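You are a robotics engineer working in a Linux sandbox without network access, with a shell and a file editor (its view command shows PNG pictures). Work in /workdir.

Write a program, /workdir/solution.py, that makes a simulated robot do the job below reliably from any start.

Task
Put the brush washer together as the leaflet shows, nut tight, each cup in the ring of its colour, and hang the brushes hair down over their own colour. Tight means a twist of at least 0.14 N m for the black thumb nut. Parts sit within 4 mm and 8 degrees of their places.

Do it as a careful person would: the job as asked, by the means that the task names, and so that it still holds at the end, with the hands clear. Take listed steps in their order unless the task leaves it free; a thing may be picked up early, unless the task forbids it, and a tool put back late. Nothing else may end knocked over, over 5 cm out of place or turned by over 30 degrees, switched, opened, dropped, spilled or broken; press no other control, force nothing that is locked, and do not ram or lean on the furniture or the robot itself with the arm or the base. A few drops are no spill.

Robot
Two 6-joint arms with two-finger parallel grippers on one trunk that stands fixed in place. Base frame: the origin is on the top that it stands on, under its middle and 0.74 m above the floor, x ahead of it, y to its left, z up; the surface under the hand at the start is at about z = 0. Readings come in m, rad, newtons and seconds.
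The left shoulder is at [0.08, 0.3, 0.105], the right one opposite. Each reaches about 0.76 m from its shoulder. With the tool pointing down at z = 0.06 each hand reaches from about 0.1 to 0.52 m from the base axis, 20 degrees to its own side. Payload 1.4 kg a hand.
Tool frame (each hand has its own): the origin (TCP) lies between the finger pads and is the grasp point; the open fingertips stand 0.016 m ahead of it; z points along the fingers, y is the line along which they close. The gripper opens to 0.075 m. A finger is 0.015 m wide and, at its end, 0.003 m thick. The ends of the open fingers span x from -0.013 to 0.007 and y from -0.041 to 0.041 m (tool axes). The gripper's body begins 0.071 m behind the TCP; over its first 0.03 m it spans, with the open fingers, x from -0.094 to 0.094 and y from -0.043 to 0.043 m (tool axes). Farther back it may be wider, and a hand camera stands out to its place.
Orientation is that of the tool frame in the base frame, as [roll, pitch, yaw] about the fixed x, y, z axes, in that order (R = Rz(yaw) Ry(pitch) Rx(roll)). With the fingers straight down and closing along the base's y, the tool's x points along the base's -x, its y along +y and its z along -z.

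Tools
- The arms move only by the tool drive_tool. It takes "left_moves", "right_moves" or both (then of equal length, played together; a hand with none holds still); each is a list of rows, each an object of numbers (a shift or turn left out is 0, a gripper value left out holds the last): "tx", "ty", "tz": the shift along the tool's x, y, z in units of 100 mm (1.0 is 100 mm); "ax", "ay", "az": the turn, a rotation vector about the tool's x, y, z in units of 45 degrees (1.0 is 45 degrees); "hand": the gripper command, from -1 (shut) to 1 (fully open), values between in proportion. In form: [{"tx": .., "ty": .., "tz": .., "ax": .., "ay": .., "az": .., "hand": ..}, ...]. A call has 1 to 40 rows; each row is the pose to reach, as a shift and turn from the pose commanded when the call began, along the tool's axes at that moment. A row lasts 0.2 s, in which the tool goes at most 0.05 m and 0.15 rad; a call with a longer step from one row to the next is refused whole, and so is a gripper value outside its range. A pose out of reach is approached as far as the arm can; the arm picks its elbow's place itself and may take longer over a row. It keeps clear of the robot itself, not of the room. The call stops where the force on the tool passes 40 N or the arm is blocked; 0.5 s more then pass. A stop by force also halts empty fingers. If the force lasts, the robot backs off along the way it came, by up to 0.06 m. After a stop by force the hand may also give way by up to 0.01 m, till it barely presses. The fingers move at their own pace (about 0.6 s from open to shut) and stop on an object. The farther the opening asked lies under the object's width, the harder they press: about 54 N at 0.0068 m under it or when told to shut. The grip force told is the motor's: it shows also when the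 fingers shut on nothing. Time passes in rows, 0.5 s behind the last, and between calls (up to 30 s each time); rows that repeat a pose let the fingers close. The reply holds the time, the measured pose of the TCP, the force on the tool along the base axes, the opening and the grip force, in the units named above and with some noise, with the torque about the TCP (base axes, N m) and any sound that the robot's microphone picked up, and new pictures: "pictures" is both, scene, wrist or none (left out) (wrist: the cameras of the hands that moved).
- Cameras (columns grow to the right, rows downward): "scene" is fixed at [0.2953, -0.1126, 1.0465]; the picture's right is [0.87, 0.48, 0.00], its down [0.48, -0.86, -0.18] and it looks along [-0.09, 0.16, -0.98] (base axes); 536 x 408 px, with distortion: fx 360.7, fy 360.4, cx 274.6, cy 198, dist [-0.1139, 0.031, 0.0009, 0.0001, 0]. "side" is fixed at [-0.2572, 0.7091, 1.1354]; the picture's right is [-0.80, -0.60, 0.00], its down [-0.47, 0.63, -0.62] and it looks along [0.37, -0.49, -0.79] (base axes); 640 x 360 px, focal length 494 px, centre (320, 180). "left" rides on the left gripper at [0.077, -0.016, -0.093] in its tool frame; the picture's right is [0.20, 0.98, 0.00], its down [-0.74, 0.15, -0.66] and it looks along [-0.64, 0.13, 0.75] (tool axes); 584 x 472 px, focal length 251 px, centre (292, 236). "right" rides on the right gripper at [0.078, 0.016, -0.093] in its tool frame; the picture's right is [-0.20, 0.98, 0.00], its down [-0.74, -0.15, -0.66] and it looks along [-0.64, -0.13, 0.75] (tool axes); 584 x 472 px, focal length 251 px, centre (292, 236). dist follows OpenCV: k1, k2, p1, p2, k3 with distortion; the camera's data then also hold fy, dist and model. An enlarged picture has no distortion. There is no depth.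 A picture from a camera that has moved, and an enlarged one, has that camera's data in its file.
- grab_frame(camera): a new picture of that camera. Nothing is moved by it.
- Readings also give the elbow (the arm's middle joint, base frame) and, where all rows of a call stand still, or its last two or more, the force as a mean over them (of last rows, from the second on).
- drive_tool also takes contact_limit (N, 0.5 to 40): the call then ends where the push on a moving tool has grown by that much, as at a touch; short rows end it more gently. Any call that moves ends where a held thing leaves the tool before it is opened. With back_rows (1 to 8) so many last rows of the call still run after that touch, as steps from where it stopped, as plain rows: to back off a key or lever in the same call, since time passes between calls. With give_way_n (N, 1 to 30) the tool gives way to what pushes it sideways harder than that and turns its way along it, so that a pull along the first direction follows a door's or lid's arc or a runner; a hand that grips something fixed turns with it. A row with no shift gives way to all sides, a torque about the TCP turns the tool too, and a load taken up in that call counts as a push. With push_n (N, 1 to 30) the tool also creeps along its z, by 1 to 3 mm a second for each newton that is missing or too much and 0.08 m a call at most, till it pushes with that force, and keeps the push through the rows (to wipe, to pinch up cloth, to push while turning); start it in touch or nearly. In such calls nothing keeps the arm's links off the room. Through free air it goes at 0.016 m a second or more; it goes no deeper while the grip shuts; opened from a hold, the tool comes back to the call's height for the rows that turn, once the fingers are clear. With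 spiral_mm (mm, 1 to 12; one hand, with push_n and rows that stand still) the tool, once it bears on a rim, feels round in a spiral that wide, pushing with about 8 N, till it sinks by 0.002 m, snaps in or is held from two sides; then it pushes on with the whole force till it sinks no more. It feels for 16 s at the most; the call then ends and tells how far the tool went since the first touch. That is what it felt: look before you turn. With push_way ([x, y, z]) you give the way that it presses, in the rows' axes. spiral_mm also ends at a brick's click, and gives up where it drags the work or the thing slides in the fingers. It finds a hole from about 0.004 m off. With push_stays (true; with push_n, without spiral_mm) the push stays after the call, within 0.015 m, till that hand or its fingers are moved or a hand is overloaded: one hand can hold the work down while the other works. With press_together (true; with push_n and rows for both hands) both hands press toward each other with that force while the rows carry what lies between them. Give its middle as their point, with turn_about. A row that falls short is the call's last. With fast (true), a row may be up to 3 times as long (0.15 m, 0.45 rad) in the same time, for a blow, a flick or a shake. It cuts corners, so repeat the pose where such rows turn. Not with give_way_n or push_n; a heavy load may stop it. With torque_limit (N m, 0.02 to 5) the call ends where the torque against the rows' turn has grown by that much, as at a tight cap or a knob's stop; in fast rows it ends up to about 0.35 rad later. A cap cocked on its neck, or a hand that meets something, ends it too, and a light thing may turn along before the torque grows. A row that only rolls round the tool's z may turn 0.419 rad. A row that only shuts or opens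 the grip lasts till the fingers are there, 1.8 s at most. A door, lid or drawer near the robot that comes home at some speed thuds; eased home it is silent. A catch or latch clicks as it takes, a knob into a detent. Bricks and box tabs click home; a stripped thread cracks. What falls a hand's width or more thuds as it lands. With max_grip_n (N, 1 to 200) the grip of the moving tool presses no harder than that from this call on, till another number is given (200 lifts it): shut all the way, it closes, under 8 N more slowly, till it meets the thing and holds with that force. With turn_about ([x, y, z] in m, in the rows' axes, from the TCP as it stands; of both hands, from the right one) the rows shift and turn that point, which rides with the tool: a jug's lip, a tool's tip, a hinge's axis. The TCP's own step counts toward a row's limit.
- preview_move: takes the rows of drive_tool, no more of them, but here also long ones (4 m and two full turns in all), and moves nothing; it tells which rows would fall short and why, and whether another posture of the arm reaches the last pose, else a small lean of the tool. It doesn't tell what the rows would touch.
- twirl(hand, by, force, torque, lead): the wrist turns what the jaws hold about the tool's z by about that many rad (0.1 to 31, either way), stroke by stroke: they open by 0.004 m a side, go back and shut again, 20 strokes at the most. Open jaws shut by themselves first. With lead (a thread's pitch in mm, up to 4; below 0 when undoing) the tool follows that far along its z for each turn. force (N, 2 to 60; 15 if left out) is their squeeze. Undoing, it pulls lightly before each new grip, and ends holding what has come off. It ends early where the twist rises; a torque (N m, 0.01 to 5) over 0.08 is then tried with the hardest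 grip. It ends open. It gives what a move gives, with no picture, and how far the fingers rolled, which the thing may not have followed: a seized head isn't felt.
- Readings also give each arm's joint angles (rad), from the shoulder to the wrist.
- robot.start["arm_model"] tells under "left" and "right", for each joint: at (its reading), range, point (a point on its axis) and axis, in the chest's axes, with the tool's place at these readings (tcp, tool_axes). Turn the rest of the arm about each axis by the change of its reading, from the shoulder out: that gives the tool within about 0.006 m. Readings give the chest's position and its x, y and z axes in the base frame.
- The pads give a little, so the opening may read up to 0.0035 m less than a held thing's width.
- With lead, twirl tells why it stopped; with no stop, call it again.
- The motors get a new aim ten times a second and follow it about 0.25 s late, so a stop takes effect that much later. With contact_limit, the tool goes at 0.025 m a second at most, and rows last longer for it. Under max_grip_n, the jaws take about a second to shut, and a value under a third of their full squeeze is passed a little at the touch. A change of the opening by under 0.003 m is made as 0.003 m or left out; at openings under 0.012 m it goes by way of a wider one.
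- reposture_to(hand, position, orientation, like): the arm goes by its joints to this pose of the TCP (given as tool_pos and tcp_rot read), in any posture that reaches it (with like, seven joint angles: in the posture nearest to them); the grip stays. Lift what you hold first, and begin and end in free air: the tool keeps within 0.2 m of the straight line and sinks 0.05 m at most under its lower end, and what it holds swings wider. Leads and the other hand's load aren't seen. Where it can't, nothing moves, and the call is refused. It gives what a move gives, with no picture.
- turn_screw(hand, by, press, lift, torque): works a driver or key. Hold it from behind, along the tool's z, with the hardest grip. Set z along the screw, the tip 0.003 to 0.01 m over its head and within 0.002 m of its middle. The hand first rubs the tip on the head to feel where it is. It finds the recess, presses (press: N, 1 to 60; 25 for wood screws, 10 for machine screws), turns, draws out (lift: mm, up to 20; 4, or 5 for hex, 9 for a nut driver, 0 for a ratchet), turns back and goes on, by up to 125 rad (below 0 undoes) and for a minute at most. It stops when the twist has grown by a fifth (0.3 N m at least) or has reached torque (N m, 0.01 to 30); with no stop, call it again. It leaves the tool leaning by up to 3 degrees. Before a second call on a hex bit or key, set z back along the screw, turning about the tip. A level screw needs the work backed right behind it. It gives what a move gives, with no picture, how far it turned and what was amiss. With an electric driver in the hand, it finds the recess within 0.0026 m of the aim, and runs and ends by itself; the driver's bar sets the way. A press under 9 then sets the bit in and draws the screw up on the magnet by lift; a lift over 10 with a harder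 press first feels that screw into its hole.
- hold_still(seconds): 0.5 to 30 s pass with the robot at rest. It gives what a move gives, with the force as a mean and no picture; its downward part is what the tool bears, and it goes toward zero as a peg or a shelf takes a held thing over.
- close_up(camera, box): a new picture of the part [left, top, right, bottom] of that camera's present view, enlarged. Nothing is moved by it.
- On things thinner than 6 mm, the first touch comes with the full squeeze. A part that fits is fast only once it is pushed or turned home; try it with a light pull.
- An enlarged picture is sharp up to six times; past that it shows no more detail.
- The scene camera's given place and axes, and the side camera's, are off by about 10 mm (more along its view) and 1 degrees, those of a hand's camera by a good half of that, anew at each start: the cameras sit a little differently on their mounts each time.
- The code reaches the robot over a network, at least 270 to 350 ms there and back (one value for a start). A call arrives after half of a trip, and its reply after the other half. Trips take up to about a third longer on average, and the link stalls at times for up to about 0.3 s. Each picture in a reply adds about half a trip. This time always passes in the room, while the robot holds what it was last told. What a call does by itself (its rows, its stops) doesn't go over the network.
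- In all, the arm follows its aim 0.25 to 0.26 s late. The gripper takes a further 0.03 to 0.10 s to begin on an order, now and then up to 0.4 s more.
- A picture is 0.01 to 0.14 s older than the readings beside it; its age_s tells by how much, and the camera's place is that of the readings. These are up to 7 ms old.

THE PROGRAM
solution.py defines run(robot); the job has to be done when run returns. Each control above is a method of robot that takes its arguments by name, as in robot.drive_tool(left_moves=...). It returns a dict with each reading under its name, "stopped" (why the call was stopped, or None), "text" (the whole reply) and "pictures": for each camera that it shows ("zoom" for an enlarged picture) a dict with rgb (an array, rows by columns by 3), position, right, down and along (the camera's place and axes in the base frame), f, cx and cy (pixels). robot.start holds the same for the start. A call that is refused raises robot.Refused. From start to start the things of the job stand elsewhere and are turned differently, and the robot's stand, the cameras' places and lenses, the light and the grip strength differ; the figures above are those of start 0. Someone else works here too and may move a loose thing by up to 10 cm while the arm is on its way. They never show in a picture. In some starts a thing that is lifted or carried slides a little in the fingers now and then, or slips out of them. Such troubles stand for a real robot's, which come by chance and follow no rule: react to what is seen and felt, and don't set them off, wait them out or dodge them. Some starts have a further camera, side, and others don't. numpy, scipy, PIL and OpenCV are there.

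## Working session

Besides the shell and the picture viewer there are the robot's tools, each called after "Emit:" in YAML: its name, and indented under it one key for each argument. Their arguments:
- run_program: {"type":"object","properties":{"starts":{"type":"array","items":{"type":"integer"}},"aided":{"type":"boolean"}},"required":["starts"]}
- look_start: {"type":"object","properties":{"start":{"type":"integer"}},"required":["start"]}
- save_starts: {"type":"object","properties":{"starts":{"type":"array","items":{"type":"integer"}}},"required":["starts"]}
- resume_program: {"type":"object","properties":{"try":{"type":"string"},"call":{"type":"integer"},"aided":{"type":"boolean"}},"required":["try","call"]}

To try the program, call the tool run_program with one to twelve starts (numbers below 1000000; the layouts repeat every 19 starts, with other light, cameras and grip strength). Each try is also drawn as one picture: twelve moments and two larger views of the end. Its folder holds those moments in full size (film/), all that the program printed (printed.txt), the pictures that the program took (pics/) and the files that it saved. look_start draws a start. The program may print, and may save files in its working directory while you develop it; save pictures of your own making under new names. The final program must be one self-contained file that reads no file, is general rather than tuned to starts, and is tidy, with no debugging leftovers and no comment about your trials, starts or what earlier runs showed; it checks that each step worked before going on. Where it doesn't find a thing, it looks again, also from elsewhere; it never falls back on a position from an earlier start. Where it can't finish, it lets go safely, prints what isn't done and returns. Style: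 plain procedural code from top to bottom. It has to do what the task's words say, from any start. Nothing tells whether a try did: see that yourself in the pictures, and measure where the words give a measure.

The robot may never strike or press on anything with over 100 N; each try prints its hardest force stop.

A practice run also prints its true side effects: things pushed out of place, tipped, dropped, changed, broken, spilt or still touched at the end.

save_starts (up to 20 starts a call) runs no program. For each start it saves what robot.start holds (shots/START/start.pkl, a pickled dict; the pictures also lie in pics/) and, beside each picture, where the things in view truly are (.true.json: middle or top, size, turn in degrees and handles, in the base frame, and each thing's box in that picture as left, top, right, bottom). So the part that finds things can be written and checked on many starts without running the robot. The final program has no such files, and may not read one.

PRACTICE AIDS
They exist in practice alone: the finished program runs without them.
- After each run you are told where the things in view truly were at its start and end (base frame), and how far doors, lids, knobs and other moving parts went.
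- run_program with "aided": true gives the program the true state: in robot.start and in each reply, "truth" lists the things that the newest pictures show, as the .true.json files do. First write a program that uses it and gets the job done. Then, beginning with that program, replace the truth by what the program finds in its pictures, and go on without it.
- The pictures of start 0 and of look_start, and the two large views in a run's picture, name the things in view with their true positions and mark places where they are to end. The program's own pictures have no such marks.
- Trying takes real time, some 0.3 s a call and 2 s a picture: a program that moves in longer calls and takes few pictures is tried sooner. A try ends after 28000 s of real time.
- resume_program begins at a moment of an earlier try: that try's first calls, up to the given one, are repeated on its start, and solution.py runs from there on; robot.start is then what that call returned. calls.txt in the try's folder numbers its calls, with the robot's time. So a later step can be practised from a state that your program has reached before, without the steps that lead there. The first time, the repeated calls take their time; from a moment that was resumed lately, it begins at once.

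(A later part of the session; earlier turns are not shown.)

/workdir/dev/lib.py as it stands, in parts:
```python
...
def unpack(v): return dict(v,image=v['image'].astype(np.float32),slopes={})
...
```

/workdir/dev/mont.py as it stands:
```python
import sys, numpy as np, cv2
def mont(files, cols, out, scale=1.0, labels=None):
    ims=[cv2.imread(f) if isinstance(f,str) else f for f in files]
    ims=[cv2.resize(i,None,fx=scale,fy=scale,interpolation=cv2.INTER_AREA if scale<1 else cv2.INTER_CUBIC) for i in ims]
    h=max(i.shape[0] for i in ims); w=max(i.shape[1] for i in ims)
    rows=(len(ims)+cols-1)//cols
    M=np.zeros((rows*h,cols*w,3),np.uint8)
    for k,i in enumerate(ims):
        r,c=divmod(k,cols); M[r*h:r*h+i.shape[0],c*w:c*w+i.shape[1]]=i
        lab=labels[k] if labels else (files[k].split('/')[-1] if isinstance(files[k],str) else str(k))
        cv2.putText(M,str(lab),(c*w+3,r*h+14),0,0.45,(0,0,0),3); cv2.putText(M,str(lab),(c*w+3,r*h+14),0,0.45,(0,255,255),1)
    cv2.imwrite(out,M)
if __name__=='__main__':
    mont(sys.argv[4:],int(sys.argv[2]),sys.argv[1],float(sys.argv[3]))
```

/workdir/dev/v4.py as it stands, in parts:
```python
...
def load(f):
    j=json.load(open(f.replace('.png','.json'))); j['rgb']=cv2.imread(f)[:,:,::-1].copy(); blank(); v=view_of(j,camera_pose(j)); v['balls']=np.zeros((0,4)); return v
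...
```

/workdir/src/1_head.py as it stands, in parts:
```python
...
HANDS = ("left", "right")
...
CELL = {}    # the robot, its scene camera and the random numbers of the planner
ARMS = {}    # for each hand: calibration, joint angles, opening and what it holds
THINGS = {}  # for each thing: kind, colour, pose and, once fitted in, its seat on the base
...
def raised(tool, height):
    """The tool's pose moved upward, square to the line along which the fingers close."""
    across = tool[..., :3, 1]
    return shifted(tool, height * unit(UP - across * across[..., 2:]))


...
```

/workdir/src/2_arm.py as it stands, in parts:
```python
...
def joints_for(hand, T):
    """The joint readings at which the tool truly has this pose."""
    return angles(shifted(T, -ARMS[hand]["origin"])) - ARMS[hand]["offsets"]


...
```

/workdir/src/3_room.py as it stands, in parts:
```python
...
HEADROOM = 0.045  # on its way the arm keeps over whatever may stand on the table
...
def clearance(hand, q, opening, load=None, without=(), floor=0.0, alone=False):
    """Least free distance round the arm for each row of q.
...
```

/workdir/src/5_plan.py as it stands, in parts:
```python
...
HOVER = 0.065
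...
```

```bash
cd /workdir/runs; python3 ../dev/mont.py ../view/a.png 2 1 022_start2/film/*.png 2>&1 | tail -1; ls 022_start2/film 022_start5/film; ls 022_start5/*.jpg | tail -5; ls 022_start2/*.jpg | tail -5
```

```text
022_start2/film:
00_0s.png
01_11s.png
02_45s.png
03_62s.png
04_81s.png
05_93s.png
06_119s.png
07_134s.png
08_164s.png
09_183s.png
10_221s.png
11_239s.png

022_start5/film:
00_0s.png
01_11s.png
02_41s.png
03_61s.png
04_76s.png
05_91s.png
06_103s.png
07_119s.png
08_138s.png
09_157s.png
10_184s.png
11_205s.png
022_start5/v0070_check0_blue_cup.jpg
022_start5/v0070_check1_blue_cup.jpg
022_start5/v0074_seen_red_cup.jpg
022_start5/v0079_held0_red_cup.jpg
022_start5/v0080_trouble.jpg
022_start2/v0086_check1_red_cup.jpg
022_start2/v0090_seen_yellow_cup.jpg
022_start2/v0095_held0_yellow_cup.jpg
022_start2/v0096_trouble.jpg
022_start2/v0098_trouble.jpg
```

```bash
cd /workdir/runs; grep -h -v "MARK\|solve\|fingers \|File\|~~\|^    " 022_start2/log.txt | tail -14 | cut -c1-200;  grep -h -v "MARK\|solve\|fingers \|File\|~~\|^    " 022_start5/log.txt | tail -9 | cut -c1-200; for s in 2 5; do grep -E "^[0-9]+ [a-z_]+ |_width|finger_force|heard" 022_start$s/replies.txt | awk '/^[0-9]+ /{printf "\n%s %s %s %s",$1,$2,$3,$4; next}{printf " %s",$2}' | tail -28 | head -16; echo; done; cd ..; python3 dev/mont.py view/a.png 2 1 runs/022_start2/film/11* runs/022_start5/film/11* runs/022_start2/v0095* runs/022_start5/v0079*
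```

```text
[82 192s cpu26] lowered red cup [-0.4 -0.9  0.8] [-1.1  0.6  4.6]
[85 196s cpu26] seen base 0.80 moved [-0.4 -0.2  0.3] [ 0.1  0.  -0.2] err[ 1.6 -2.8  0.3] tilt0
[86 196s cpu26] watched 0.86 [-0.4  1.8 -2.2  0.1  0.4  0.5]
[86 196s cpu26] checked red cup 2 0.80 [ 0.6  0.9 -0.1  0.6] rel[ 0.4  0.7 -0.8] tilt0
[90 208s cpu27] seen yellow cup 0.85 moved [1.4 0.4 1.8] [ 0.  -0.1  0. ] err[ 1.9 -2.   1.3] tilt0
[93 215s cpu27] gripped yellow cup left 52.80 [-1.5  0.9  1.8 -0.1 -0.3 -0.1] tilt/lean [-0.1 -0. ]
[95 218s cpu27] held yellow cup 1 0.96 [ 1.1 -0.   0.7 -0.3 -0.5 -0. ] rel[-0.3  1.3  2.7] tilt1 mytilt 0.25
[96 221s cpu27]   stop left stopped in row 9 (left hand): the held thing left the tool; the commanded pose is now the measured one F [ 1.3 -1.3  1.4] lag [ 331.3  257.2  452.2 -279.9  -75.7 -250.9] []
[96 221s cpu27] TROUBLE yellow cup the left arm was stopped on its way: stopped in row 9 (left hand): the held thing left the tool; the commanded pose is now the measured one
[98 225s cpu27] TROUBLE yellow cup the yellow cup has slipped out of the fingers
[109 232s cpu30] Traceback (most recent call last):
TypeError: tuple indices must be integers or slices, not numpy.bool

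[109 232s cpu30] finished
[74 177s cpu24] seen red cup 0.88 moved [-3.8 -3.3 -2.2] [-0.   0.1  0. ] err[-3.8 -5.3 -2.7] tilt0
[77 184s cpu24] gripped red cup right 53.60 [-1.5  0.1  1.4 -0.1 -0.4 -0.1] tilt/lean [12.   0.1]
[79 186s cpu24] held red cup 1 0.00 [-0.3 -0.   0.5 -0.  -0.2 -0. ] rel[65.  49.6 58.3] tilt91 mytilt 0.62
[80 190s cpu25]   stop right stopped in row 1 (right hand): the held thing left the tool; the commanded pose is now the measured one F [-0.7  0.4 -1.2] lag [-123.  -164.4 -289.1 -113.4  412.4 2172. ] 
[80 190s cpu25] TROUBLE red cup the red cup has slipped out of the fingers
[92 198s cpu27] Traceback (most recent call last):
TypeError: tuple indices must be integers or slices, not numpy.bool

[92 198s cpu27] finished
82 drive_tool {'left_moves': 4} 0.0536 12.1 0.0749 0.1
83 drive_tool {'left_moves': 2, 0.0646 0.1 0.0749 0.0
84 drive_tool {'left_moves': 7} 0.0646 0.1 0.0749 0.0
85 close_up {'camera': 'left',
86 close_up {'camera': 'right',
87 drive_tool {'right_moves': 19} 0.0646 0.1 0.0749 0.1
88 reposture_to {'hand': 'left', 0.0646 0.0 0.0749 0.2
89 drive_tool {'left_moves': 17} 0.0747 0.0 0.0749 0.0
90 close_up {'camera': 'left',
91 drive_tool {'left_moves': 3} 0.0747 0.0 0.0749 0.1
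92 drive_tool {'left_moves': 8} 0.0747 0.1 0.0749 0.0
93 drive_tool {'left_moves': 2, 0.0528 10.8 0.0749 0.0
94 drive_tool {'left_moves': 7} 0.0528 10.6 0.0749 0.1
95 close_up {'camera': 'left',
96 drive_tool {'left_moves': 19} 0.0386 0.1 0.0749 0.0 thud
97 reposture_to {'hand': 'left', 0.0205 0.0 0.0749 0.0

65 close_up {'camera': 'left',
66 drive_tool {'right_moves': 4} 0.0749 0.0 0.0526 9.8
67 drive_tool {'right_moves': 2, 0.0749 0.0 0.0648 0.0
68 drive_tool {'right_moves': 7} 0.0749 0.0 0.0648 0.0
69 close_up {'camera': 'right',
70 close_up {'camera': 'left',
71 drive_tool {'left_moves': 32} 0.0749 0.1 0.0648 0.0
72 reposture_to {'hand': 'right', 0.0749 0.1 0.0648 0.1
73 drive_tool {'right_moves': 6} 0.0749 0.0 0.0747 0.1
74 close_up {'camera': 'right',
75 drive_tool {'right_moves': 3} 0.0749 0.1 0.0747 0.1
76 drive_tool {'right_moves': 8} 0.0749 0.0 0.0747 0.0
77 drive_tool {'right_moves': 2, 0.0749 0.1 0.0536 13.6
78 drive_tool {'right_moves': 7} 0.0749 0.1 0.0541 0.0
79 close_up {'camera': 'right',
80 drive_tool {'right_moves': 40} 0.0749 0.0 0.0002 0.0
```

View /workdir/view/a.png

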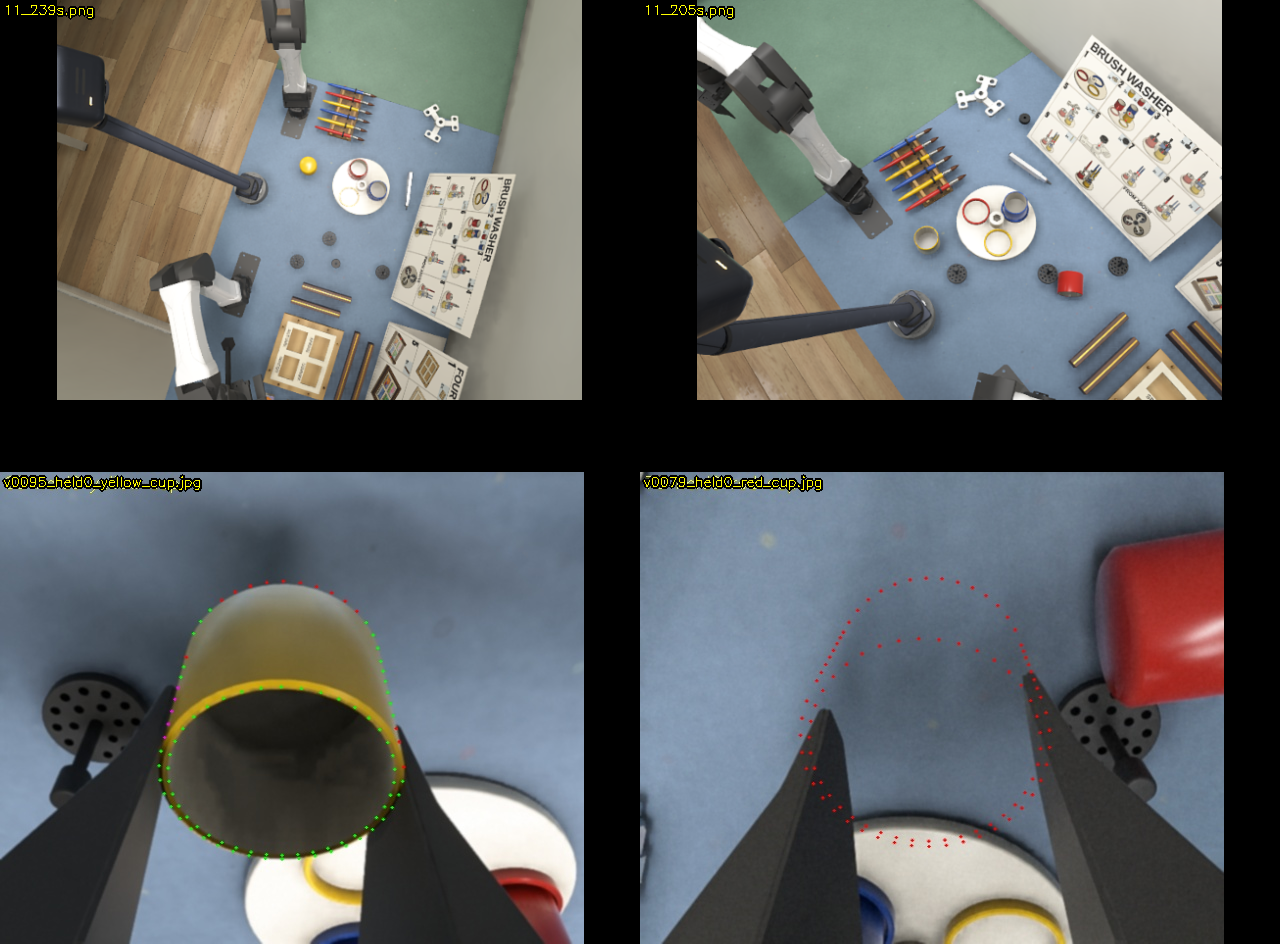

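```bash
cd /workdir/runs; grep -h -v "solve\|fingers \|File\|~~\|^    \|watched\|MARK fit" 022_start0/log.txt | sed -n '20,200p' | cut -c1-170 | grep -v "seen base\|watcher" | head -90
```

```text
[80 173s cpu23] held red cup 1 0.81 [-0.2  0.1 -1.3 -0.1 -0.3 -0. ] rel[-2.5 -7.3 -2.3] tilt1 mytilt 0.73
[80 173s cpu24] MARK holding red cup
[85 196s cpu30] held red cup 2 0.51 [-0.4  0.   0.4  0.2  0.3 -0. ] rel[1.  0.4 0.2] tilt1 mytilt 0.93
[85 196s cpu30] over red cup [  3.3  -0.  -13.3  -0.4  -0.8  -0.2]
[90 201s cpu31] held red cup 2 0.48 [ 0.5 -0.   0.4 -0.1 -2.1 -0. ] rel[2.7 1.4 2.6] tilt1 mytilt 1.95
[90 201s cpu31] over red cup [-1.4 -1.5  0.3  0.1  1.9 -0.7]
[93 204s cpu31] held red cup 2 0.52 [-0.3 -0.1  1.1 -0.  -0.5  0. ] rel[1.8 0.8 1.9] tilt2 mytilt 0.67
[93 204s cpu31] over red cup [-0.5 -1.2 -1.9 -0.2  0.6 -0.1]
[94 208s cpu31] lowered red cup [ 1.6 -0.1  2.2] [0.2 1.5 3.4]
[98 211s cpu32] checked red cup 2 0.74 [-0.2 -0.4  0.2  1.1] rel[0.7 0.3 0.2] tilt0
[98 211s cpu36] TROUBLE yellow cup no free way to the pose
[98 211s cpu42] TROUBLE yellow cup no free way to the pose
[98 211s cpu48] TROUBLE yellow cup no free way to the pose
[98 211s cpu55] TROUBLE yellow cup no free way to the pose
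[98 211s cpu60] TROUBLE yellow cup no free way to the pose
[98 211s cpu65] TROUBLE yellow cup no free way to the pose
[103 256s cpu67] seen yellow cup 0.84 moved [-1.6  1.8 -0.2] [ 0.1 -0.   0. ] err[-7.4 -1.6 -0.7] tilt0
[106 264s cpu67] gripped yellow cup right 53.60 [ 1.   1.9  2.7 -0.4  0.4 -0.6] tilt/lean [-8.  0.]
[108 266s cpu67] held yellow cup 1 0.90 [-1.1  0.2 -0.4  0.3 -0.6  0. ] rel[-6.4  2.5 -0.1] tilt1 mytilt 1.10
[108 266s cpu67] MARK holding yellow cup
[112 277s cpu68] held yellow cup 2 0.56 [-0.6 -0.   0.6  0.   1.  -0. ] rel[0.3 0.2 0.8] tilt1 mytilt 1.45
[112 277s cpu68] over yellow cup [ -0.8   0.5 -15.4   0.3  -1.4   0. ]
[117 282s cpu69] held yellow cup 2 0.59 [ 0.9  0.1 -0.7  0.3 -1.6  0. ] rel[ 1.1  0.8 -0.6] tilt0 mytilt 1.71
[117 282s cpu69] over yellow cup [-2.  -2.   1.  -1.5  0.8  0.1]
[126 292s cpu70] held yellow cup 2 0.53 [-0.2 -0.1  0.   0.   0.3  0. ] rel[ 0.5  0.9 -0.1] tilt2 mytilt 0.43
[126 292s cpu70] over yellow cup [ 1.  -0.8 -0.6  0.3 -0.3 -0.5]
[127 295s cpu70] lowered yellow cup [ 1.  -0.7  0.5] [1.7 2.6 2.6]
[131 299s cpu70] checked yellow cup 2 0.72 [-0.9  0.4  0.2  1.4] rel[-0.   0.  -0.3] tilt0
[137 325s cpu71] seen grid for the blue cup 0.59 moved [ 3.1 -2.  -0.1] [-0.  0. -0.] err[-2.1 -6.1 -0.1] tilt0
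[140 332s cpu71] gripped grid for the blue cup left 10.80 [ 2.8  1.3  1.3 -0.2  0.1 -0.6] tilt/lean [-32.   0.]
[142 334s cpu71] held grid for the blue cup 1 0.98 [-1.6  0.   2.4 -0.1 -0.4 -0. ] rel[-2.4 -2.4  3.4] tilt0 mytilt 0.80
[142 334s cpu71] MARK holding grid for the blue cup
[146 346s cpu72] held grid for the blue cup 2 0.73 [-0.9  0.1  1.3 -0.3  0.8  0. ] rel[ 0.3 -0.9  0.2] tilt1 mytilt 1.43
[146 346s cpu72] over grid for the blue cup [  0.   -0.5 -16.7  -1.2  -0.8  -0.6]
[149 349s cpu73] held grid for the blue cup 2 0.60 [-1.3 -0.3 -0.6  0.2 -1.4  0. ] rel[ 0.1 -0.  -0. ] tilt0 mytilt 1.00
[149 349s cpu73] over grid for the blue cup [ 1.  -0.9  2.6  0.9 -0.5  0. ]
[152 355s cpu73]   stop left None F [0.3 0.  1.4] lag [ -1.6  24.4  79.4 -95.5   6.6  10.4] []
[152 355s cpu73] blocked grid for the blue cup -3.00 [-1.4  0.  19.7] [0.3 0.  1.4]
[154 358s cpu73]   stop left None F [-0.9  0.7 -0.1] lag [   2.1   14.3   94.8 -111.1   -2.     7.2] []
[154 358s cpu73] blocked grid for the blue cup -3.00 [ 0.7  1.2 20.3] [-0.9  0.7 -0.1]
[156 360s cpu73]   stop left None F [ 1.  -0.3  0. ] lag [  7.   10.6  69.3 -78.9 -11.2  -0.6] []
[156 360s cpu73] blocked grid for the blue cup -3.00 [-1.2  0.4 12.7] [ 1.  -0.3  0. ]
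[158 363s cpu73]   stop left None F [0.5 0.3 0.2] lag [ -3.3  23.5  62.7 -82.7  11.4  -6.9] []
[158 363s cpu73] blocked grid for the blue cup -3.00 [-2.5 -0.8 15.5] [0.5 0.3 0.2]
[160 366s cpu73]   stop left None F [ 1.1 -0.9  1. ] lag [  6.6  18.2  63.7 -76.1   9.4   7. ] []
[160 366s cpu73] blocked grid for the blue cup -3.00 [-0.5  0.6 14. ] [ 1.1 -0.9  1. ]
[162 368s cpu73]   stop left None F [ 0.5  1.1 -0.4] lag [ -7.   14.5  51.1 -65.    9.  -11.7] []
[162 368s cpu73] blocked grid for the blue cup -3.00 [-2.4  1.1  9.6] [ 0.5  1.1 -0.4]
[164 371s cpu73]   stop left None F [-0.7  0.  -0.9] lag [  8.8  26.2  51.2 -66.8 -13.9  12.6] []
[164 371s cpu73] blocked grid for the blue cup -3.00 [-0.9 -0.5 13.1] [-0.7  0.  -0.9]
[166 373s cpu73] blocked grid for the blue cup -3.00 [-0.7  2.   8.3] [ 0.  -0.2 -0.1]
[168 376s cpu73]   stop left None F [0.9 0.2 0.2] lag [  -5.1   18.8  102.4 -119.6    9.2   10.1] []
[168 376s cpu73] blocked grid for the blue cup -3.00 [-1.5 -1.3 23.8] [0.9 0.2 0.2]
[170 379s cpu73]   stop left None F [-0.2  0.7  0.2] lag [   4.8   19.9   97.9 -114.7   -0.1   -9.8] []
[170 379s cpu73] blocked grid for the blue cup -3.00 [ 1.4  0.8 23. ] [-0.2  0.7  0.2]
[172 382s cpu73]   stop left None F [ 0.8 -1.   1. ] lag [ -4.5  15.8  66.5 -74.5   2.9  -4.8] []
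[172 382s cpu73] blocked grid for the blue cup -3.00 [-2.   0.4 14. ] [ 0.8 -1.   1. ]
[174 384s cpu73]   stop left None F [-0.1 -0.6 -0.7] lag [ -1.9  29.6  50.1 -74.  -11.9  -7.6] []
[174 384s cpu73] blocked grid for the blue cup -3.00 [-2.4 -0.4 13.9] [-0.1 -0.6 -0.7]
[176 386s cpu73]   stop left None F [0.6 1.  1. ] lag [ 18.5  23.1  58.1 -68.3 -13.1  18.8] []
[176 386s cpu73] blocked grid for the blue cup -3.00 [-2.6 -0.7 13.9] [0.6 1.  1. ]
[178 389s cpu73]   stop left None F [0.6 0.  0.1] lag [ -3.9  16.4  67.  -79.3  10.1  -5.5] []
[178 389s cpu73] blocked grid for the blue cup -3.00 [-3.  -1.3 14.3] [0.6 0.  0.1]
[180 392s cpu73] blocked grid for the blue cup -3.00 [-2.4  0.8 10.3] [ 0.1 -0.5  0.6]
[181 394s cpu73] TROUBLE grid for the blue cup the grid for the blue cup does not go into its seat
[182 400s cpu74] MARK holding grid for the blue cup
[187 410s cpu75] held grid for the blue cup 2 0.78 [ 1.3  0.3  0.3 -0.1  0.8  0. ] rel[ 0.4 -1.   0.1] tilt1 mytilt 0.88
[187 410s cpu75] over grid for the blue cup [  0.7   0.  -14.3  -0.7  -0.5  -0.3]
[190 413s cpu76] held grid for the blue cup 2 0.60 [-0.7 -0.2 -0.6  0.1 -0.9  0. ] rel[ 0.5 -0.9  0. ] tilt0 mytilt 0.64
[190 413s cpu76] over grid for the blue cup [ 0.5 -0.1  2.7  0.5 -0.4  0.1]
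[193 420s cpu76] lowered grid for the blue cup [-0.3  0.2 -0.3] [ 0.3 -0.7  2.9]
[197 424s cpu77] checked grid for the blue cup 2 0.71 [ 1.2 -0.6 -0.1  1.3] rel[ 0.9 -0.9 -0.2] tilt0
[200 439s cpu78] seen grid for the red cup 0.90 moved [3.2 0.2 0.2] [-0.1 -0.1 -0. ] err[-1.3 -2.8  0.2] tilt0
[203 446s cpu78] gripped grid for the red cup left 11.10 [ 0.3  0.7  2.4 -0.  -0.4  0.5] tilt/lean [-8.1 -0.1]
[205 448s cpu78] held grid for the red cup 1 0.88 [-0.6 -0.1  1.1 -0.4 -0.2 -0. ] rel[2.1 1.5 2.5] tilt1 mytilt 0.80
[205 448s cpu78] MARK holding grid for the red cup
[209 460s cpu80] held grid for the red cup 2 0.73 [-0.7  0.2  1.4 -0.1  0.3  0. ] rel[0.6 1.3 1.2] tilt1 mytilt 0.40
[209 460s cpu80] over grid for the red cup [  2.9  -2.3 -16.4   0.1  -0.4  -0. ]
[212 464s cpu80] held grid for the red cup 2 0.59 [-1.2 -0.2  0.6  0.2 -1.3  0. ] rel[1.1 1.8 1.2] tilt1 mytilt 1.31
[212 464s cpu80] over grid for the red cup [ 0.4 -2.3 -0.3 -0.4  1.2 -0.4]
[221 473s cpu81] held grid for the red cup 2 0.59 [ 0.1  0.1 -0.  -0.1  0.2  0. ] rel[1.3 1.6 1.6] tilt2 mytilt 0.36
[221 473s cpu81] over grid for the red cup [-1.4 -0.2 -1.7 -0.3 -0.2 -0.1]
[224 480s cpu81] lowered grid for the red cup [-0.3  0.9  1.4] [ 1.1 -0.3  6.2]
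[228 484s cpu81] checked grid for the red cup 2 0.87 [0.5 0.3 0.1 0.8] rel[1.  0.6 0.1] tilt0
[233 504s cpu82] seen grid for the yellow cup 0.72 moved [-4.7 -3.3 -0.8] [0. 0. 0.] err[ -9.8 -10.3  -0.8] tilt0
[236 511s cpu82] gripped grid for the yellow cup right 10.80 [2.3 0.2 3.4 0.3 0.2 0. ] tilt/lean [-24.   0.]
[238 514s cpu82] held grid for the yellow cup 1 0.92 [ 1.6  0.1 -3.4 -0.1 -0.2 -0. ] rel[-3.4 -8.8 -3.4] tilt0 mytilt 0.17
[238 514s cpu82] MARK holding grid for the yellow cup
[242 526s cpu83] held grid for the yellow cup 2 0.71 [ 0.4 -0.2  0.3  0.2  0.6 -0. ] rel[1.3 0.1 0.9] tilt1 mytilt 1.55
[242 526s cpu83] over grid for the yellow cup [  3.7  -2.7 -13.5  -0.7  -1.4  -0.1]
```

```bash
cd /workdir/runs; grep -h -v "solve\|fingers \|File\|~~\|^    \|watched\|MARK fit\|seen base\|watcher" 022_start3/log.txt | sed -n '8,200p' | cut -c1-190 | head -60; grep "red cup" 022_start3/cands.txt | head -20; ls 022_start3/*trouble.jpg 022_start0/*trouble.jpg
```

```text
[56 140s cpu26] held blue cup 2 0.52 [-0.2 -0.1  0.3 -0.1 -0.   0. ] rel[-0.  -0.1 -0. ] tilt1 mytilt 0.50
[56 140s cpu26] over blue cup [  1.9   0.1 -12.5  -0.4  -0.4   0.1]
[63 148s cpu26] held blue cup 2 0.61 [ 0.2  0.1 -0.2  0.1  0.   0. ] rel[ 0.8 -0.8 -0.4] tilt1 mytilt 0.42
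[63 148s cpu26] over blue cup [-0.7 -1.   0.8 -0.4  0.2 -0.1]
[64 152s cpu26] lowered blue cup [-0.6  0.2 -0.2] [-0.2 -0.1  2.5]
[68 155s cpu27] checked blue cup 2 0.74 [-0.8  0.2 -0.   0.5] rel[ 0.2 -0.9 -0.5] tilt0
[72 168s cpu27] TROUBLE red cup the red cup is not where it was
[77 187s cpu28] TROUBLE red cup the red cup is not where it was
[82 206s cpu29] TROUBLE red cup the red cup is not where it was
[86 223s cpu29] TROUBLE red cup the red cup is not where it was
[91 243s cpu30] TROUBLE red cup the red cup is not where it was
[96 264s cpu31] TROUBLE red cup the red cup is not where it was
[100 279s cpu31] TROUBLE red cup the red cup is not where it was
[104 297s cpu32] seen red cup 0.85 moved [-1.7  1.5  0.8] [ 0.1  0.2 -0. ] err[-4.6  1.9  0.3] tilt0
[107 304s cpu32] gripped red cup right 53.60 [ 0.7  1.5  0.2 -0.  -0.4 -0.1] tilt/lean [-40.2  -0. ]
[109 306s cpu32] held red cup 1 0.67 [ 2.1 -0.1 -0.1  0.1 -1.3  0. ] rel[-7.   2.5  0.5] tilt1 mytilt 1.20
[109 306s cpu32] MARK holding red cup
[111 314s cpu33] held red cup 1 0.56 [-0.2 -0.  -0.2 -0.1 -0.1 -0. ] rel[2.8 3.9 0.9] tilt2 mytilt 0.55
[111 314s cpu33] over red cup [ -2.    3.8 -15.2   0.2   0.5   0.1]
[119 324s cpu33] held red cup 1 0.58 [-0.1  0.   0.1  0.   0.8 -0. ] rel[3.  3.8 0.8] tilt2 mytilt 0.71
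[119 324s cpu33] over red cup [ 0.5 -1.1  4.8  0.3  0.6  0.3]
[120 326s cpu33] lowered red cup [-0.8  2.5  1. ] [1.  3.5 1.5]
[123 330s cpu33] checked red cup 1 0.78 [ 0.3 -0.2  0.   1.2] rel[ 0.7  0.8 -0.2] tilt0
[127 346s cpu34] seen yellow cup 0.95 moved [ 0.7 -0.3  2.3] [-0.  -0.1  0. ] err[-1.6 -0.6  1.8] tilt0
[130 354s cpu34] gripped yellow cup left 53.60 [-0.7  1.8  0.9 -0.5  0.1  0.1] tilt/lean [-0.1 -0. ]
[132 356s cpu34] held yellow cup 1 1.00 [ 0.2 -0.4  0.6 -0.2 -0.4 -0. ] rel[-1.7  0.6  3. ] tilt0 mytilt 0.44
[132 356s cpu34] MARK holding yellow cup
[134 369s cpu34]   stop right None F [ 13.5 -14.2   1.8] lag [  92.6   38.9  -22.4 -135.5  270.    16.9] []
[134 369s cpu34] TROUBLE yellow cup the right arm was stopped on its way: the arm fell short
[134 369s cpu34] MARK holding yellow cup
[140 385s cpu36] held yellow cup 2 0.69 [ 0.  -0.  -0.   0.1 -0.1  0. ] rel[-0.1  1.1  0.3] tilt0 mytilt 0.57
[140 385s cpu36] over yellow cup [ -1.6   0.7 -13.7  -0.5   0.3  -0.1]
[145 390s cpu37] held yellow cup 2 0.63 [-0.1  0.   0.   0.1  0.   0. ] rel[-0.4  1.3  0.3] tilt1 mytilt 0.44
[145 390s cpu37] over yellow cup [ 1.3 -0.2  1.2 -0.4 -0.1  0.4]
[146 394s cpu37] lowered yellow cup [1.2 1.3 1.3] [2.  0.8 6.9]
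[150 398s cpu37] checked yellow cup 2 0.73 [-0.2 -0.4  1.7  3.1] rel[-0.2  1.   0.3] tilt4
[154 410s cpu37] seen grid for the blue cup 0.68 moved [4.8 0.8 0.4] [-0.1 -0.  -0. ] err[ 1.5 -3.1  0.4] tilt0
[157 417s cpu37] gripped grid for the blue cup left 10.90 [1.4 0.8 2.  0.  0.3 0.1] tilt/lean [-24.   -0.1]
[159 420s cpu38] held grid for the blue cup 1 0.92 [ 0.7  0.   2.1 -0.5  0.1  0. ] rel[ 1.9 -1.5  1.5] tilt1 mytilt 0.48
[159 420s cpu38] MARK holding grid for the blue cup
[163 435s cpu39] held grid for the blue cup 2 0.74 [-1.7 -0.2  1.8 -0.1  0.5  0. ] rel[ 0.4 -0.2  0.7] tilt1 mytilt 0.70
[163 435s cpu39] over grid for the blue cup [  4.5  -0.2 -17.7   0.1  -0.7   0. ]
[166 439s cpu40] held grid for the blue cup 2 0.58 [-0.5 -0.2 -0.6  0.2 -1.   0. ] rel[ 0.9 -0.2  0.3] tilt0 mytilt 0.79
[166 439s cpu40] over grid for the blue cup [-1.   1.   0.6  0.1  0.8 -0. ]
[169 446s cpu40] lowered grid for the blue cup [-0.3  0.4  0.1] [0.6 1.7 3.6]
[173 450s cpu41] checked grid for the blue cup 2 0.85 [-0.5 -1.1  0.   1.4] rel[ 0.6 -0.2 -0.1] tilt0
[176 462s cpu41] TROUBLE grid for the red cup the grid for the red cup is not where it was
[176 462s cpu41] END too many troubles
[176 462s cpu41] finished
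13 red cup 1.0 [90.1 72.   0. ]
13 grid for the red cup 0.88 [347.8 -92.3   0. ]
72 red cup 0.5 [81.1 76.4  0.9]
72 red cup 0.48 [81.1 76.4  0.8]
74 red cup 1.0 [79.  76.5  0. ]
77 red cup 0.32 [76.4 71.7  0.8]
77 red cup 0.43 [73.  69.   0.5]
77 red cup 0.14 [64.6 62.3 -0.1]
80 red cup 1.0 [79.  76.5  0. ]
82 red cup 0.45 [79.1 77.3  1. ]
82 red cup 0.47 [79.1 77.3  1. ]
84 red cup 1.0 [79.  76.5  0. ]
86 red cup 0.29 [77.4 71.1  0.7]
86 red cup 0.36 [76.1 63.2  0.6]
88 red cup 1.0 [79.  76.5  0. ]
91 red cup 0.23 [76.8 73.2  0.2]
91 red cup 0.3 [68.2 68.   0.3]
94 red cup 1.0 [79.  76.5  0. ]
96 red cup 0.21 [78.7 72.5 -0.3]
96 red cup 0.33 [84.  56.5  0.1]
022_start0/v0098_trouble.jpg
022_start0/v0181_trouble.jpg
022_start0/v0278_trouble.jpg
022_start3/v0072_trouble.jpg
022_start3/v0077_trouble.jpg
022_start3/v0082_trouble.jpg
022_start3/v0086_trouble.jpg
022_start3/v0091_trouble.jpg
022_start3/v0096_trouble.jpg
022_start3/v0100_trouble.jpg
022_start3/v0134_trouble.jpg
022_start3/v0176_trouble.jpg
```

```bash
cd /workdir; python3 dev/mont.py view/a.png 3 0.8 runs/022_start3/v0072_t* runs/022_start3/v0077_t* runs/022_start3/v0091_t* runs/022_start3/v0176_t* runs/022_start0/v0278_t* runs/022_start0/v0137*; tail -22 runs/022_start0/log.txt | grep -v "File\|~~\|^    " | cut -c1-200; grep "^278" runs/022_start0/cands.txt; grep "^17[0-9]" runs/022_start3/cands.txt
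```

```text
[273 593s cpu88] watched 0.78 [ 0.2  0.2 -0.4  0.7  0.7  0.8]
[273 593s cpu88] held post 2 0.67 [-0.9 -0.1 -0.3 -0.1 -0.1 -0.3] rel[-0.1  0.9 -1. ] tilt1 mytilt 0.29
[273 593s cpu88] over post [ 1.1  1.1  2.   0.1 -0.3 -0.7]
[275 598s cpu88] lowered post [-0.2  0.4 -1.2] [-1.3  0.5  2.2]
[278 601s cpu89] TROUBLE post the base is not where it was
[278 601s cpu89] MARK fit in the post
[291 618s cpu94] Traceback (most recent call last):
TypeError: tuple indices must be integers or slices, not numpy.bool

[291 618s cpu94] finished
278 base 0.39 [304.1  96.9  -0.1]
278 base 0.39 [304.1  96.9  -0.1]
278 base 0.33 [307.2  83.3   0.4]
278 base 0.21 [298.8  88.9   0.3]
278 base 0.15 [285.7  95.5  -0.4]
172 base 0.74 [323.  196.2   0.6]
172 base 0.74 [323.  196.2   0.6]
172 base 0.08 [300.  176.1   0.1]
172 base 0.11 [320.1 177.9   0.5]
173 base 0.66 [326. 198.  -1.]
173 base 0.67 [326. 198.  -1.]
176 grid for the red cup 0.31 [336.1 -90.8   0.2]
176 grid for the red cup 0.41 [340.8 -96.1   0.4]
176 grid for the red cup 0.23 [ 345.2 -102.4   -0.1]
176 grid for the red cup 0.27 [334.2 -88.7  -0.2]
```

View /workdir/view/a.png

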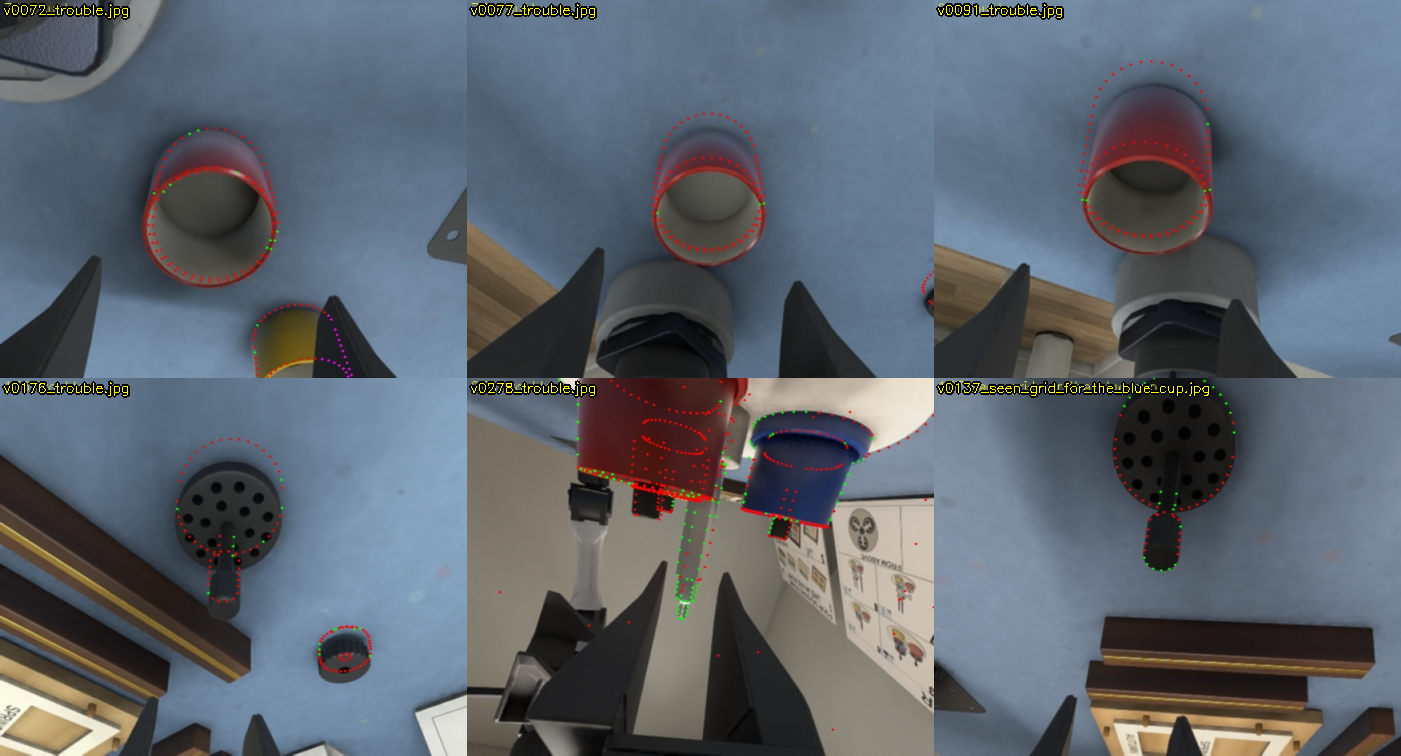

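```bash
cd /workdir/runs; awk '/^15[12] /,/chest pos/' 022_start0/replies.txt | cut -c1-160 | grep -v "moment\|finger_f\|width"; awk '/^152 /,/^153 /' 022_start0/replies.txt | tail -4 | cut -c1-300; awk '/^13[34] /,/chest pos/' 022_start3/replies.txt | cut -c1-160 | grep -v "moment\|finger_f\|width";  awk '/^134 /,/^135 /' 022_start3/replies.txt | tail -3 | cut -c1-300; grep "solve.* 5 " 022_start[03]/log.txt | cut -c1-200; grep watcher 022_start3/log.txt
```

```text
151 drive_tool {'left_moves': 4} 
 clock: 354.1
left_tool_pos: [0.3557, 0.0906, 0.0928]
left_tcp_rot: [3.082, 0.558, 1.206]
left_ft_force: [-1.0, -0.1, 0.4]
left_joint angles: [0.48, 0.239, 0.0, 1.695, 1.066, 1.026, -1.4]
left_elbow: [0.1332, 0.262, 0.362]
left hand out of reach, approached as far as the arm can: row 4 (row 4: the arm would meet the other arm; short by 0.006 m and 0.0 rad)
right_tool_pos: [0.1979, 0.0787, 0.1869]
right_tcp_rot: [3.089, 0.565, -3.094]
right_ft_force: [0.6, -0.8, -0.2]
right_joint angles: [1.339, 0.387, 0.0, 1.131, 1.396, 2.094, 1.215]
right_elbow: [0.087, -0.1841, 0.35]
left joints allow a turn about the tool's z of: [0.524, 0.0]
chest position: [-0.0, 0.0001, 0.1048]
152 drive_tool {'left_moves': 6} 
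 clock: 355.2
left_tool_pos: [0.3554, 0.0902, 0.0917]
left_tcp_rot: [3.081, 0.558, 1.204]
left_ft_force: [0.3, 0.0, 1.4]
left_joint angles: [0.482, 0.239, 0.0, 1.702, 1.059, 1.026, -1.4]
left_elbow: [0.1332, 0.262, 0.362]
left hand out of reach, approached as far as the arm can: row 2 (row 2: the arm would meet the other arm; short by 0.003 m and 0.017 rad)
right_tool_pos: [0.1978, 0.0787, 0.1868]
right_tcp_rot: [3.091, 0.565, -3.095]
right_ft_force: [-0.1, -0.1, 0.0]
right_joint angles: [1.339, 0.387, 0.0, 1.131, 1.396, 2.094, 1.215]
right_elbow: [0.087, -0.1841, 0.35]
left joints allow a turn about the tool's z of: [0.524, 0.0]
chest position: [-0.0, 0.0001, 0.1048]
left joints allow a turn about the tool's z of: [0.524, 0.0]
chest position: [-0.0, 0.0001, 0.1048]
chest axes: [[1.0, 0.0, 0.0], [0.0, 1.0, 0.0], [0.0, 0.0, 1.0]]
153 drive_tool {'left_moves': 3} 
133 drive_tool {'left_moves': 23} 
 clock: 362.3
left_tool_pos: [0.3005, 0.1563, 0.0735]
left_tcp_rot: [3.126, 0.019, -2.06]
left_ft_force: [-0.3, -0.5, 0.3]
left_joint angles: [0.394, 0.07, 0.0, 1.957, 1.131, 1.592, 1.477]
left_elbow: [0.095, 0.285, 0.368]
right_tool_pos: [0.2065, -0.4834, 0.2226]
right_tcp_rot: [3.14, 0.492, 2.243]
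right_ft_force: [-0.2, 0.0, 0.1]
right_joint angles: [-0.899, -0.353, 0.0, 1.747, 1.253, 1.569, 0.0]
right_elbow: [0.016, -0.244, 0.3528]
left joints allow a turn about the tool's z of: [3.84, -0.524]
chest position: [0.0, 0.0003, 0.1051]
134 drive_tool {'right_moves': 29} 
 clock: 369.4
left_tool_pos: [0.2521, 0.1995, 0.07]
left_tcp_rot: [2.88, 0.061, -2.258]
left_ft_force: [-11.0, 11.1, -2.9]
left_joint angles: [0.389, 0.077, 0.0, 1.988, 1.311, 1.703, 1.297]
left_elbow: [0.097, 0.2849, 0.368]
right_tool_pos: [0.2339, 0.0408, 0.1705]
right_tcp_rot: [-3.058, 0.843, -3.046]
right_ft_force: [13.5, -14.2, 1.8]
right_joint angles: [1.347, 0.257, 0.0, 1.454, 1.203, 2.395, 1.19]
right_elbow: [0.0789, -0.2151, 0.3601]
right joints allow a turn about the tool's z of: [0.698, -3.316]
chest position: [0.0, 0.0003, 0.1051]
chest position: [0.0, 0.0003, 0.1051]
chest axes: [[1.0, 0.0, 0.0], [0.0, 1.0, 0.0], [0.0, 0.0, 1.0]]
135 reposture_to {'hand': 'right', 'position': [0.23389999999999994, 0.04079999999999995, 0.17050000000000004], 'like': [1.347, 0.257, 0.0, 1.454, 1.203, 2.395, 1.19], 'orientation': [-3.0579999999999994, 0.8430000000000004, -3.046]} 
022_start0/log.txt:[27 58s cpu17] solve left 5 2.92 [-0.  -0.   0.2  3.   0.8 -0.2] [11.5 -1.7 -3.6] [-0.7  1.4 -1.4 -1.  -0.3  0.4] [303.3  96.5]
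022_start0/log.txt:[44 100s cpu20] solve right 5 4.71 [-0.   0.4  0.5  0.8  1.7 -0.1] [ 4.4 -4.   0.4] [ 1.   0.6 -0.4 -0.1 -0.1 -1.2] [301.6 103.9]
022_start3/log.txt:[27 63s cpu21] solve left 5 4.18 [ 0.  -0.2  0.6 -0.2 -1.2  2.4] [1.3 1.4 2.8] [-0.4 -0.7 -1.  -1.7 -0.6  0.1] [323.8 197.8]
022_start3/log.txt:[43 100s cpu23] solve right 5 1.65 [-0.   0.4  0.8 -3.5  0.4  0.3] [-10.   -1.2   5.7] [ 0.8 -0.2 -0.5 -0.6  0.  -0.9] [323.1 203.6]
[53 133s cpu25] watcher 100 0.54 [ 1.5  0.3  1.1  1.4 -0.5  1.5]
[110 314s cpu33] watcher 0 0 None
[133 362s cpu34] watcher 99 0.68 [ 1.4  0.3  1.4  1.1 -0.5  1.2]
[137 378s cpu35] watcher 80 0.70 [ 1.4  0.3  1.3  1.2 -0.4  1.4]
[160 428s cpu38] watcher 112 0.73 [ 1.3  0.3  1.3  1.  -0.5  1. ]
```

View /workdir/runs/022_start3/film.png

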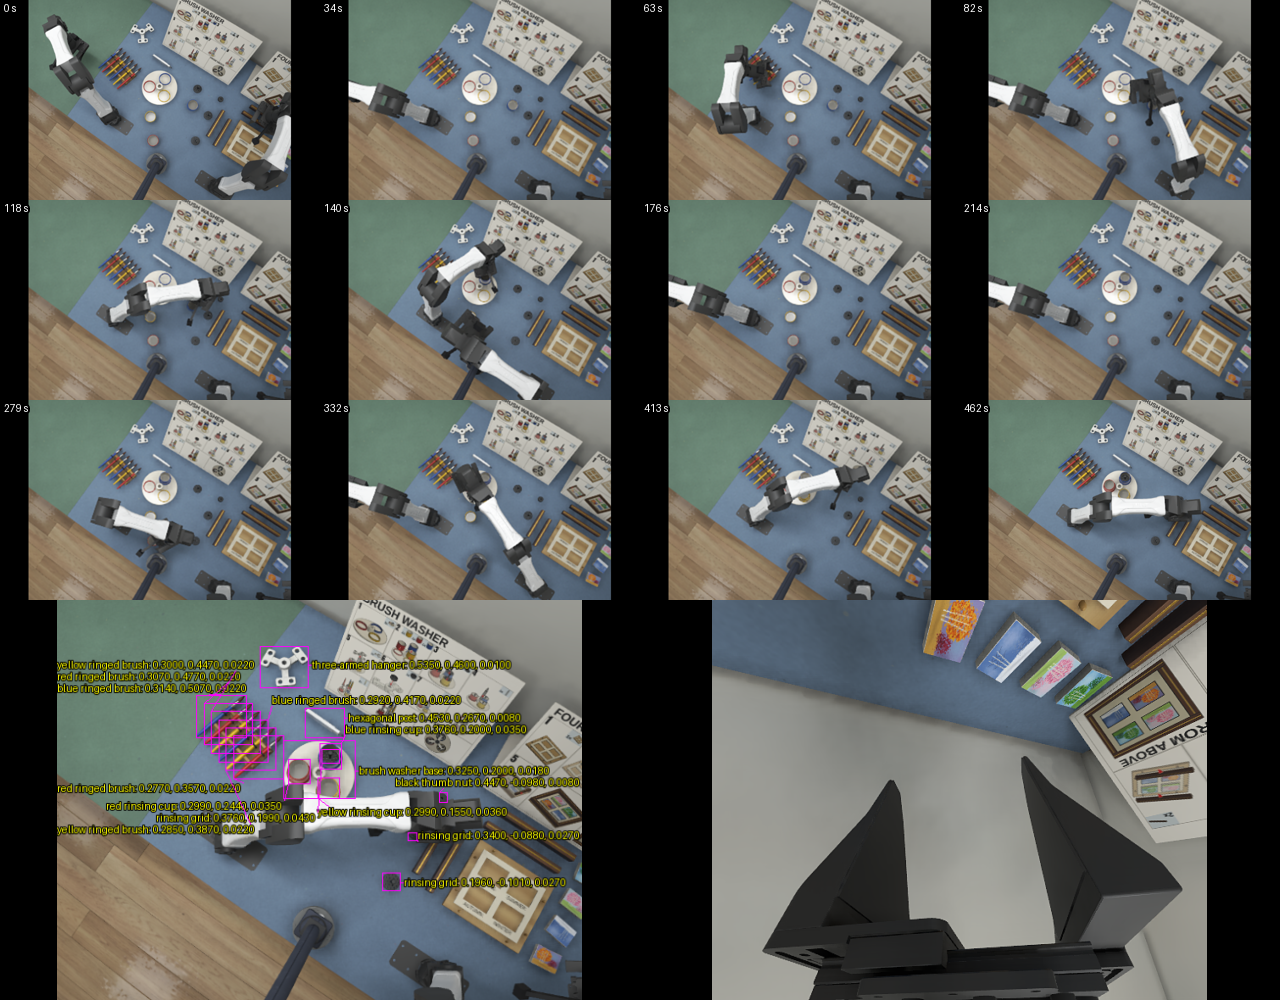

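```bash
cd /workdir/dev; export OMP_NUM_THREADS=1; cat >> lib.py <<'EOF'
def load_ck(f):
    n,a,t,c=pickle.load(open(f,'rb')); ARMS.update(a); THINGS.clear(); THINGS.update(t); CELL.update(c)
    for x in THINGS.values(): x.setdefault('fell',False)
def load_view(f):
    d=pickle.load(open(f,'rb')); THINGS.clear(); THINGS.update(d['THINGS']); ARMS.update(d['ARMS']); CELL['rack']=d['rack']; d['view']=unpack(d['view'])
    for x in THINGS.values(): x.setdefault('fell',False)
    return d
EOF
cat > r2.py <<'EOF'
from p4 import *
load_ck('/workdir/runs/022_start0/ck0098.pkl')
print({h:(ARMS[h]['q'],ARMS[h]['watches']) for h in HANDS})
for hand,tool in THINGS['yellow cup']['failed']:
    g=joints_for(hand,raised(tool,HOVER)); print(hand,g,clearance(hand,g[None],ARMS[hand]['width'],floor=HEADROOM),clearance(hand,g[None],.075,floor=HEADROOM,alone=True))
for h in HANDS: print(h,clearance(h,ARMS[h]['q'][None],ARMS[h]['width'],floor=HEADROOM))
EOF
timeout 100 python3 r2.py; grep -E "^(9[4-9]|10[0-2]) " ../runs/022_start0/replies.txt | cut -c1-100
```

```text
{'left': (array([-1.77, -0.55,  2.37,  1.31,  0.83, -1.27]), None), 'right': (array([ 1.13,  0.79,  0.72,  1.21, -0.07,  0.12]), None)}
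left [0.03]
right [0.03]
94 drive_tool {'right_moves': 5} 
95 drive_tool {'right_moves': 2, 'max_grip_n': 200} 
96 drive_tool {'right_moves': 7} 
97 close_up {'camera': 'right', 'box': [30.39621261325229, 0.0, 538.2222995697741, 410.4347826086957
98 close_up {'camera': 'left', 'box': [154.01798344236195, 76.15561867516044, 359.3348458630527, 242
99 drive_tool {'left_moves': 40} 
100 drive_tool {'left_moves': 1} 
101 reposture_to {'hand': 'right', 'position': [0.28340000000000004, 0.15449999999999997, 0.12859999
102 drive_tool {'right_moves': 12} 
```

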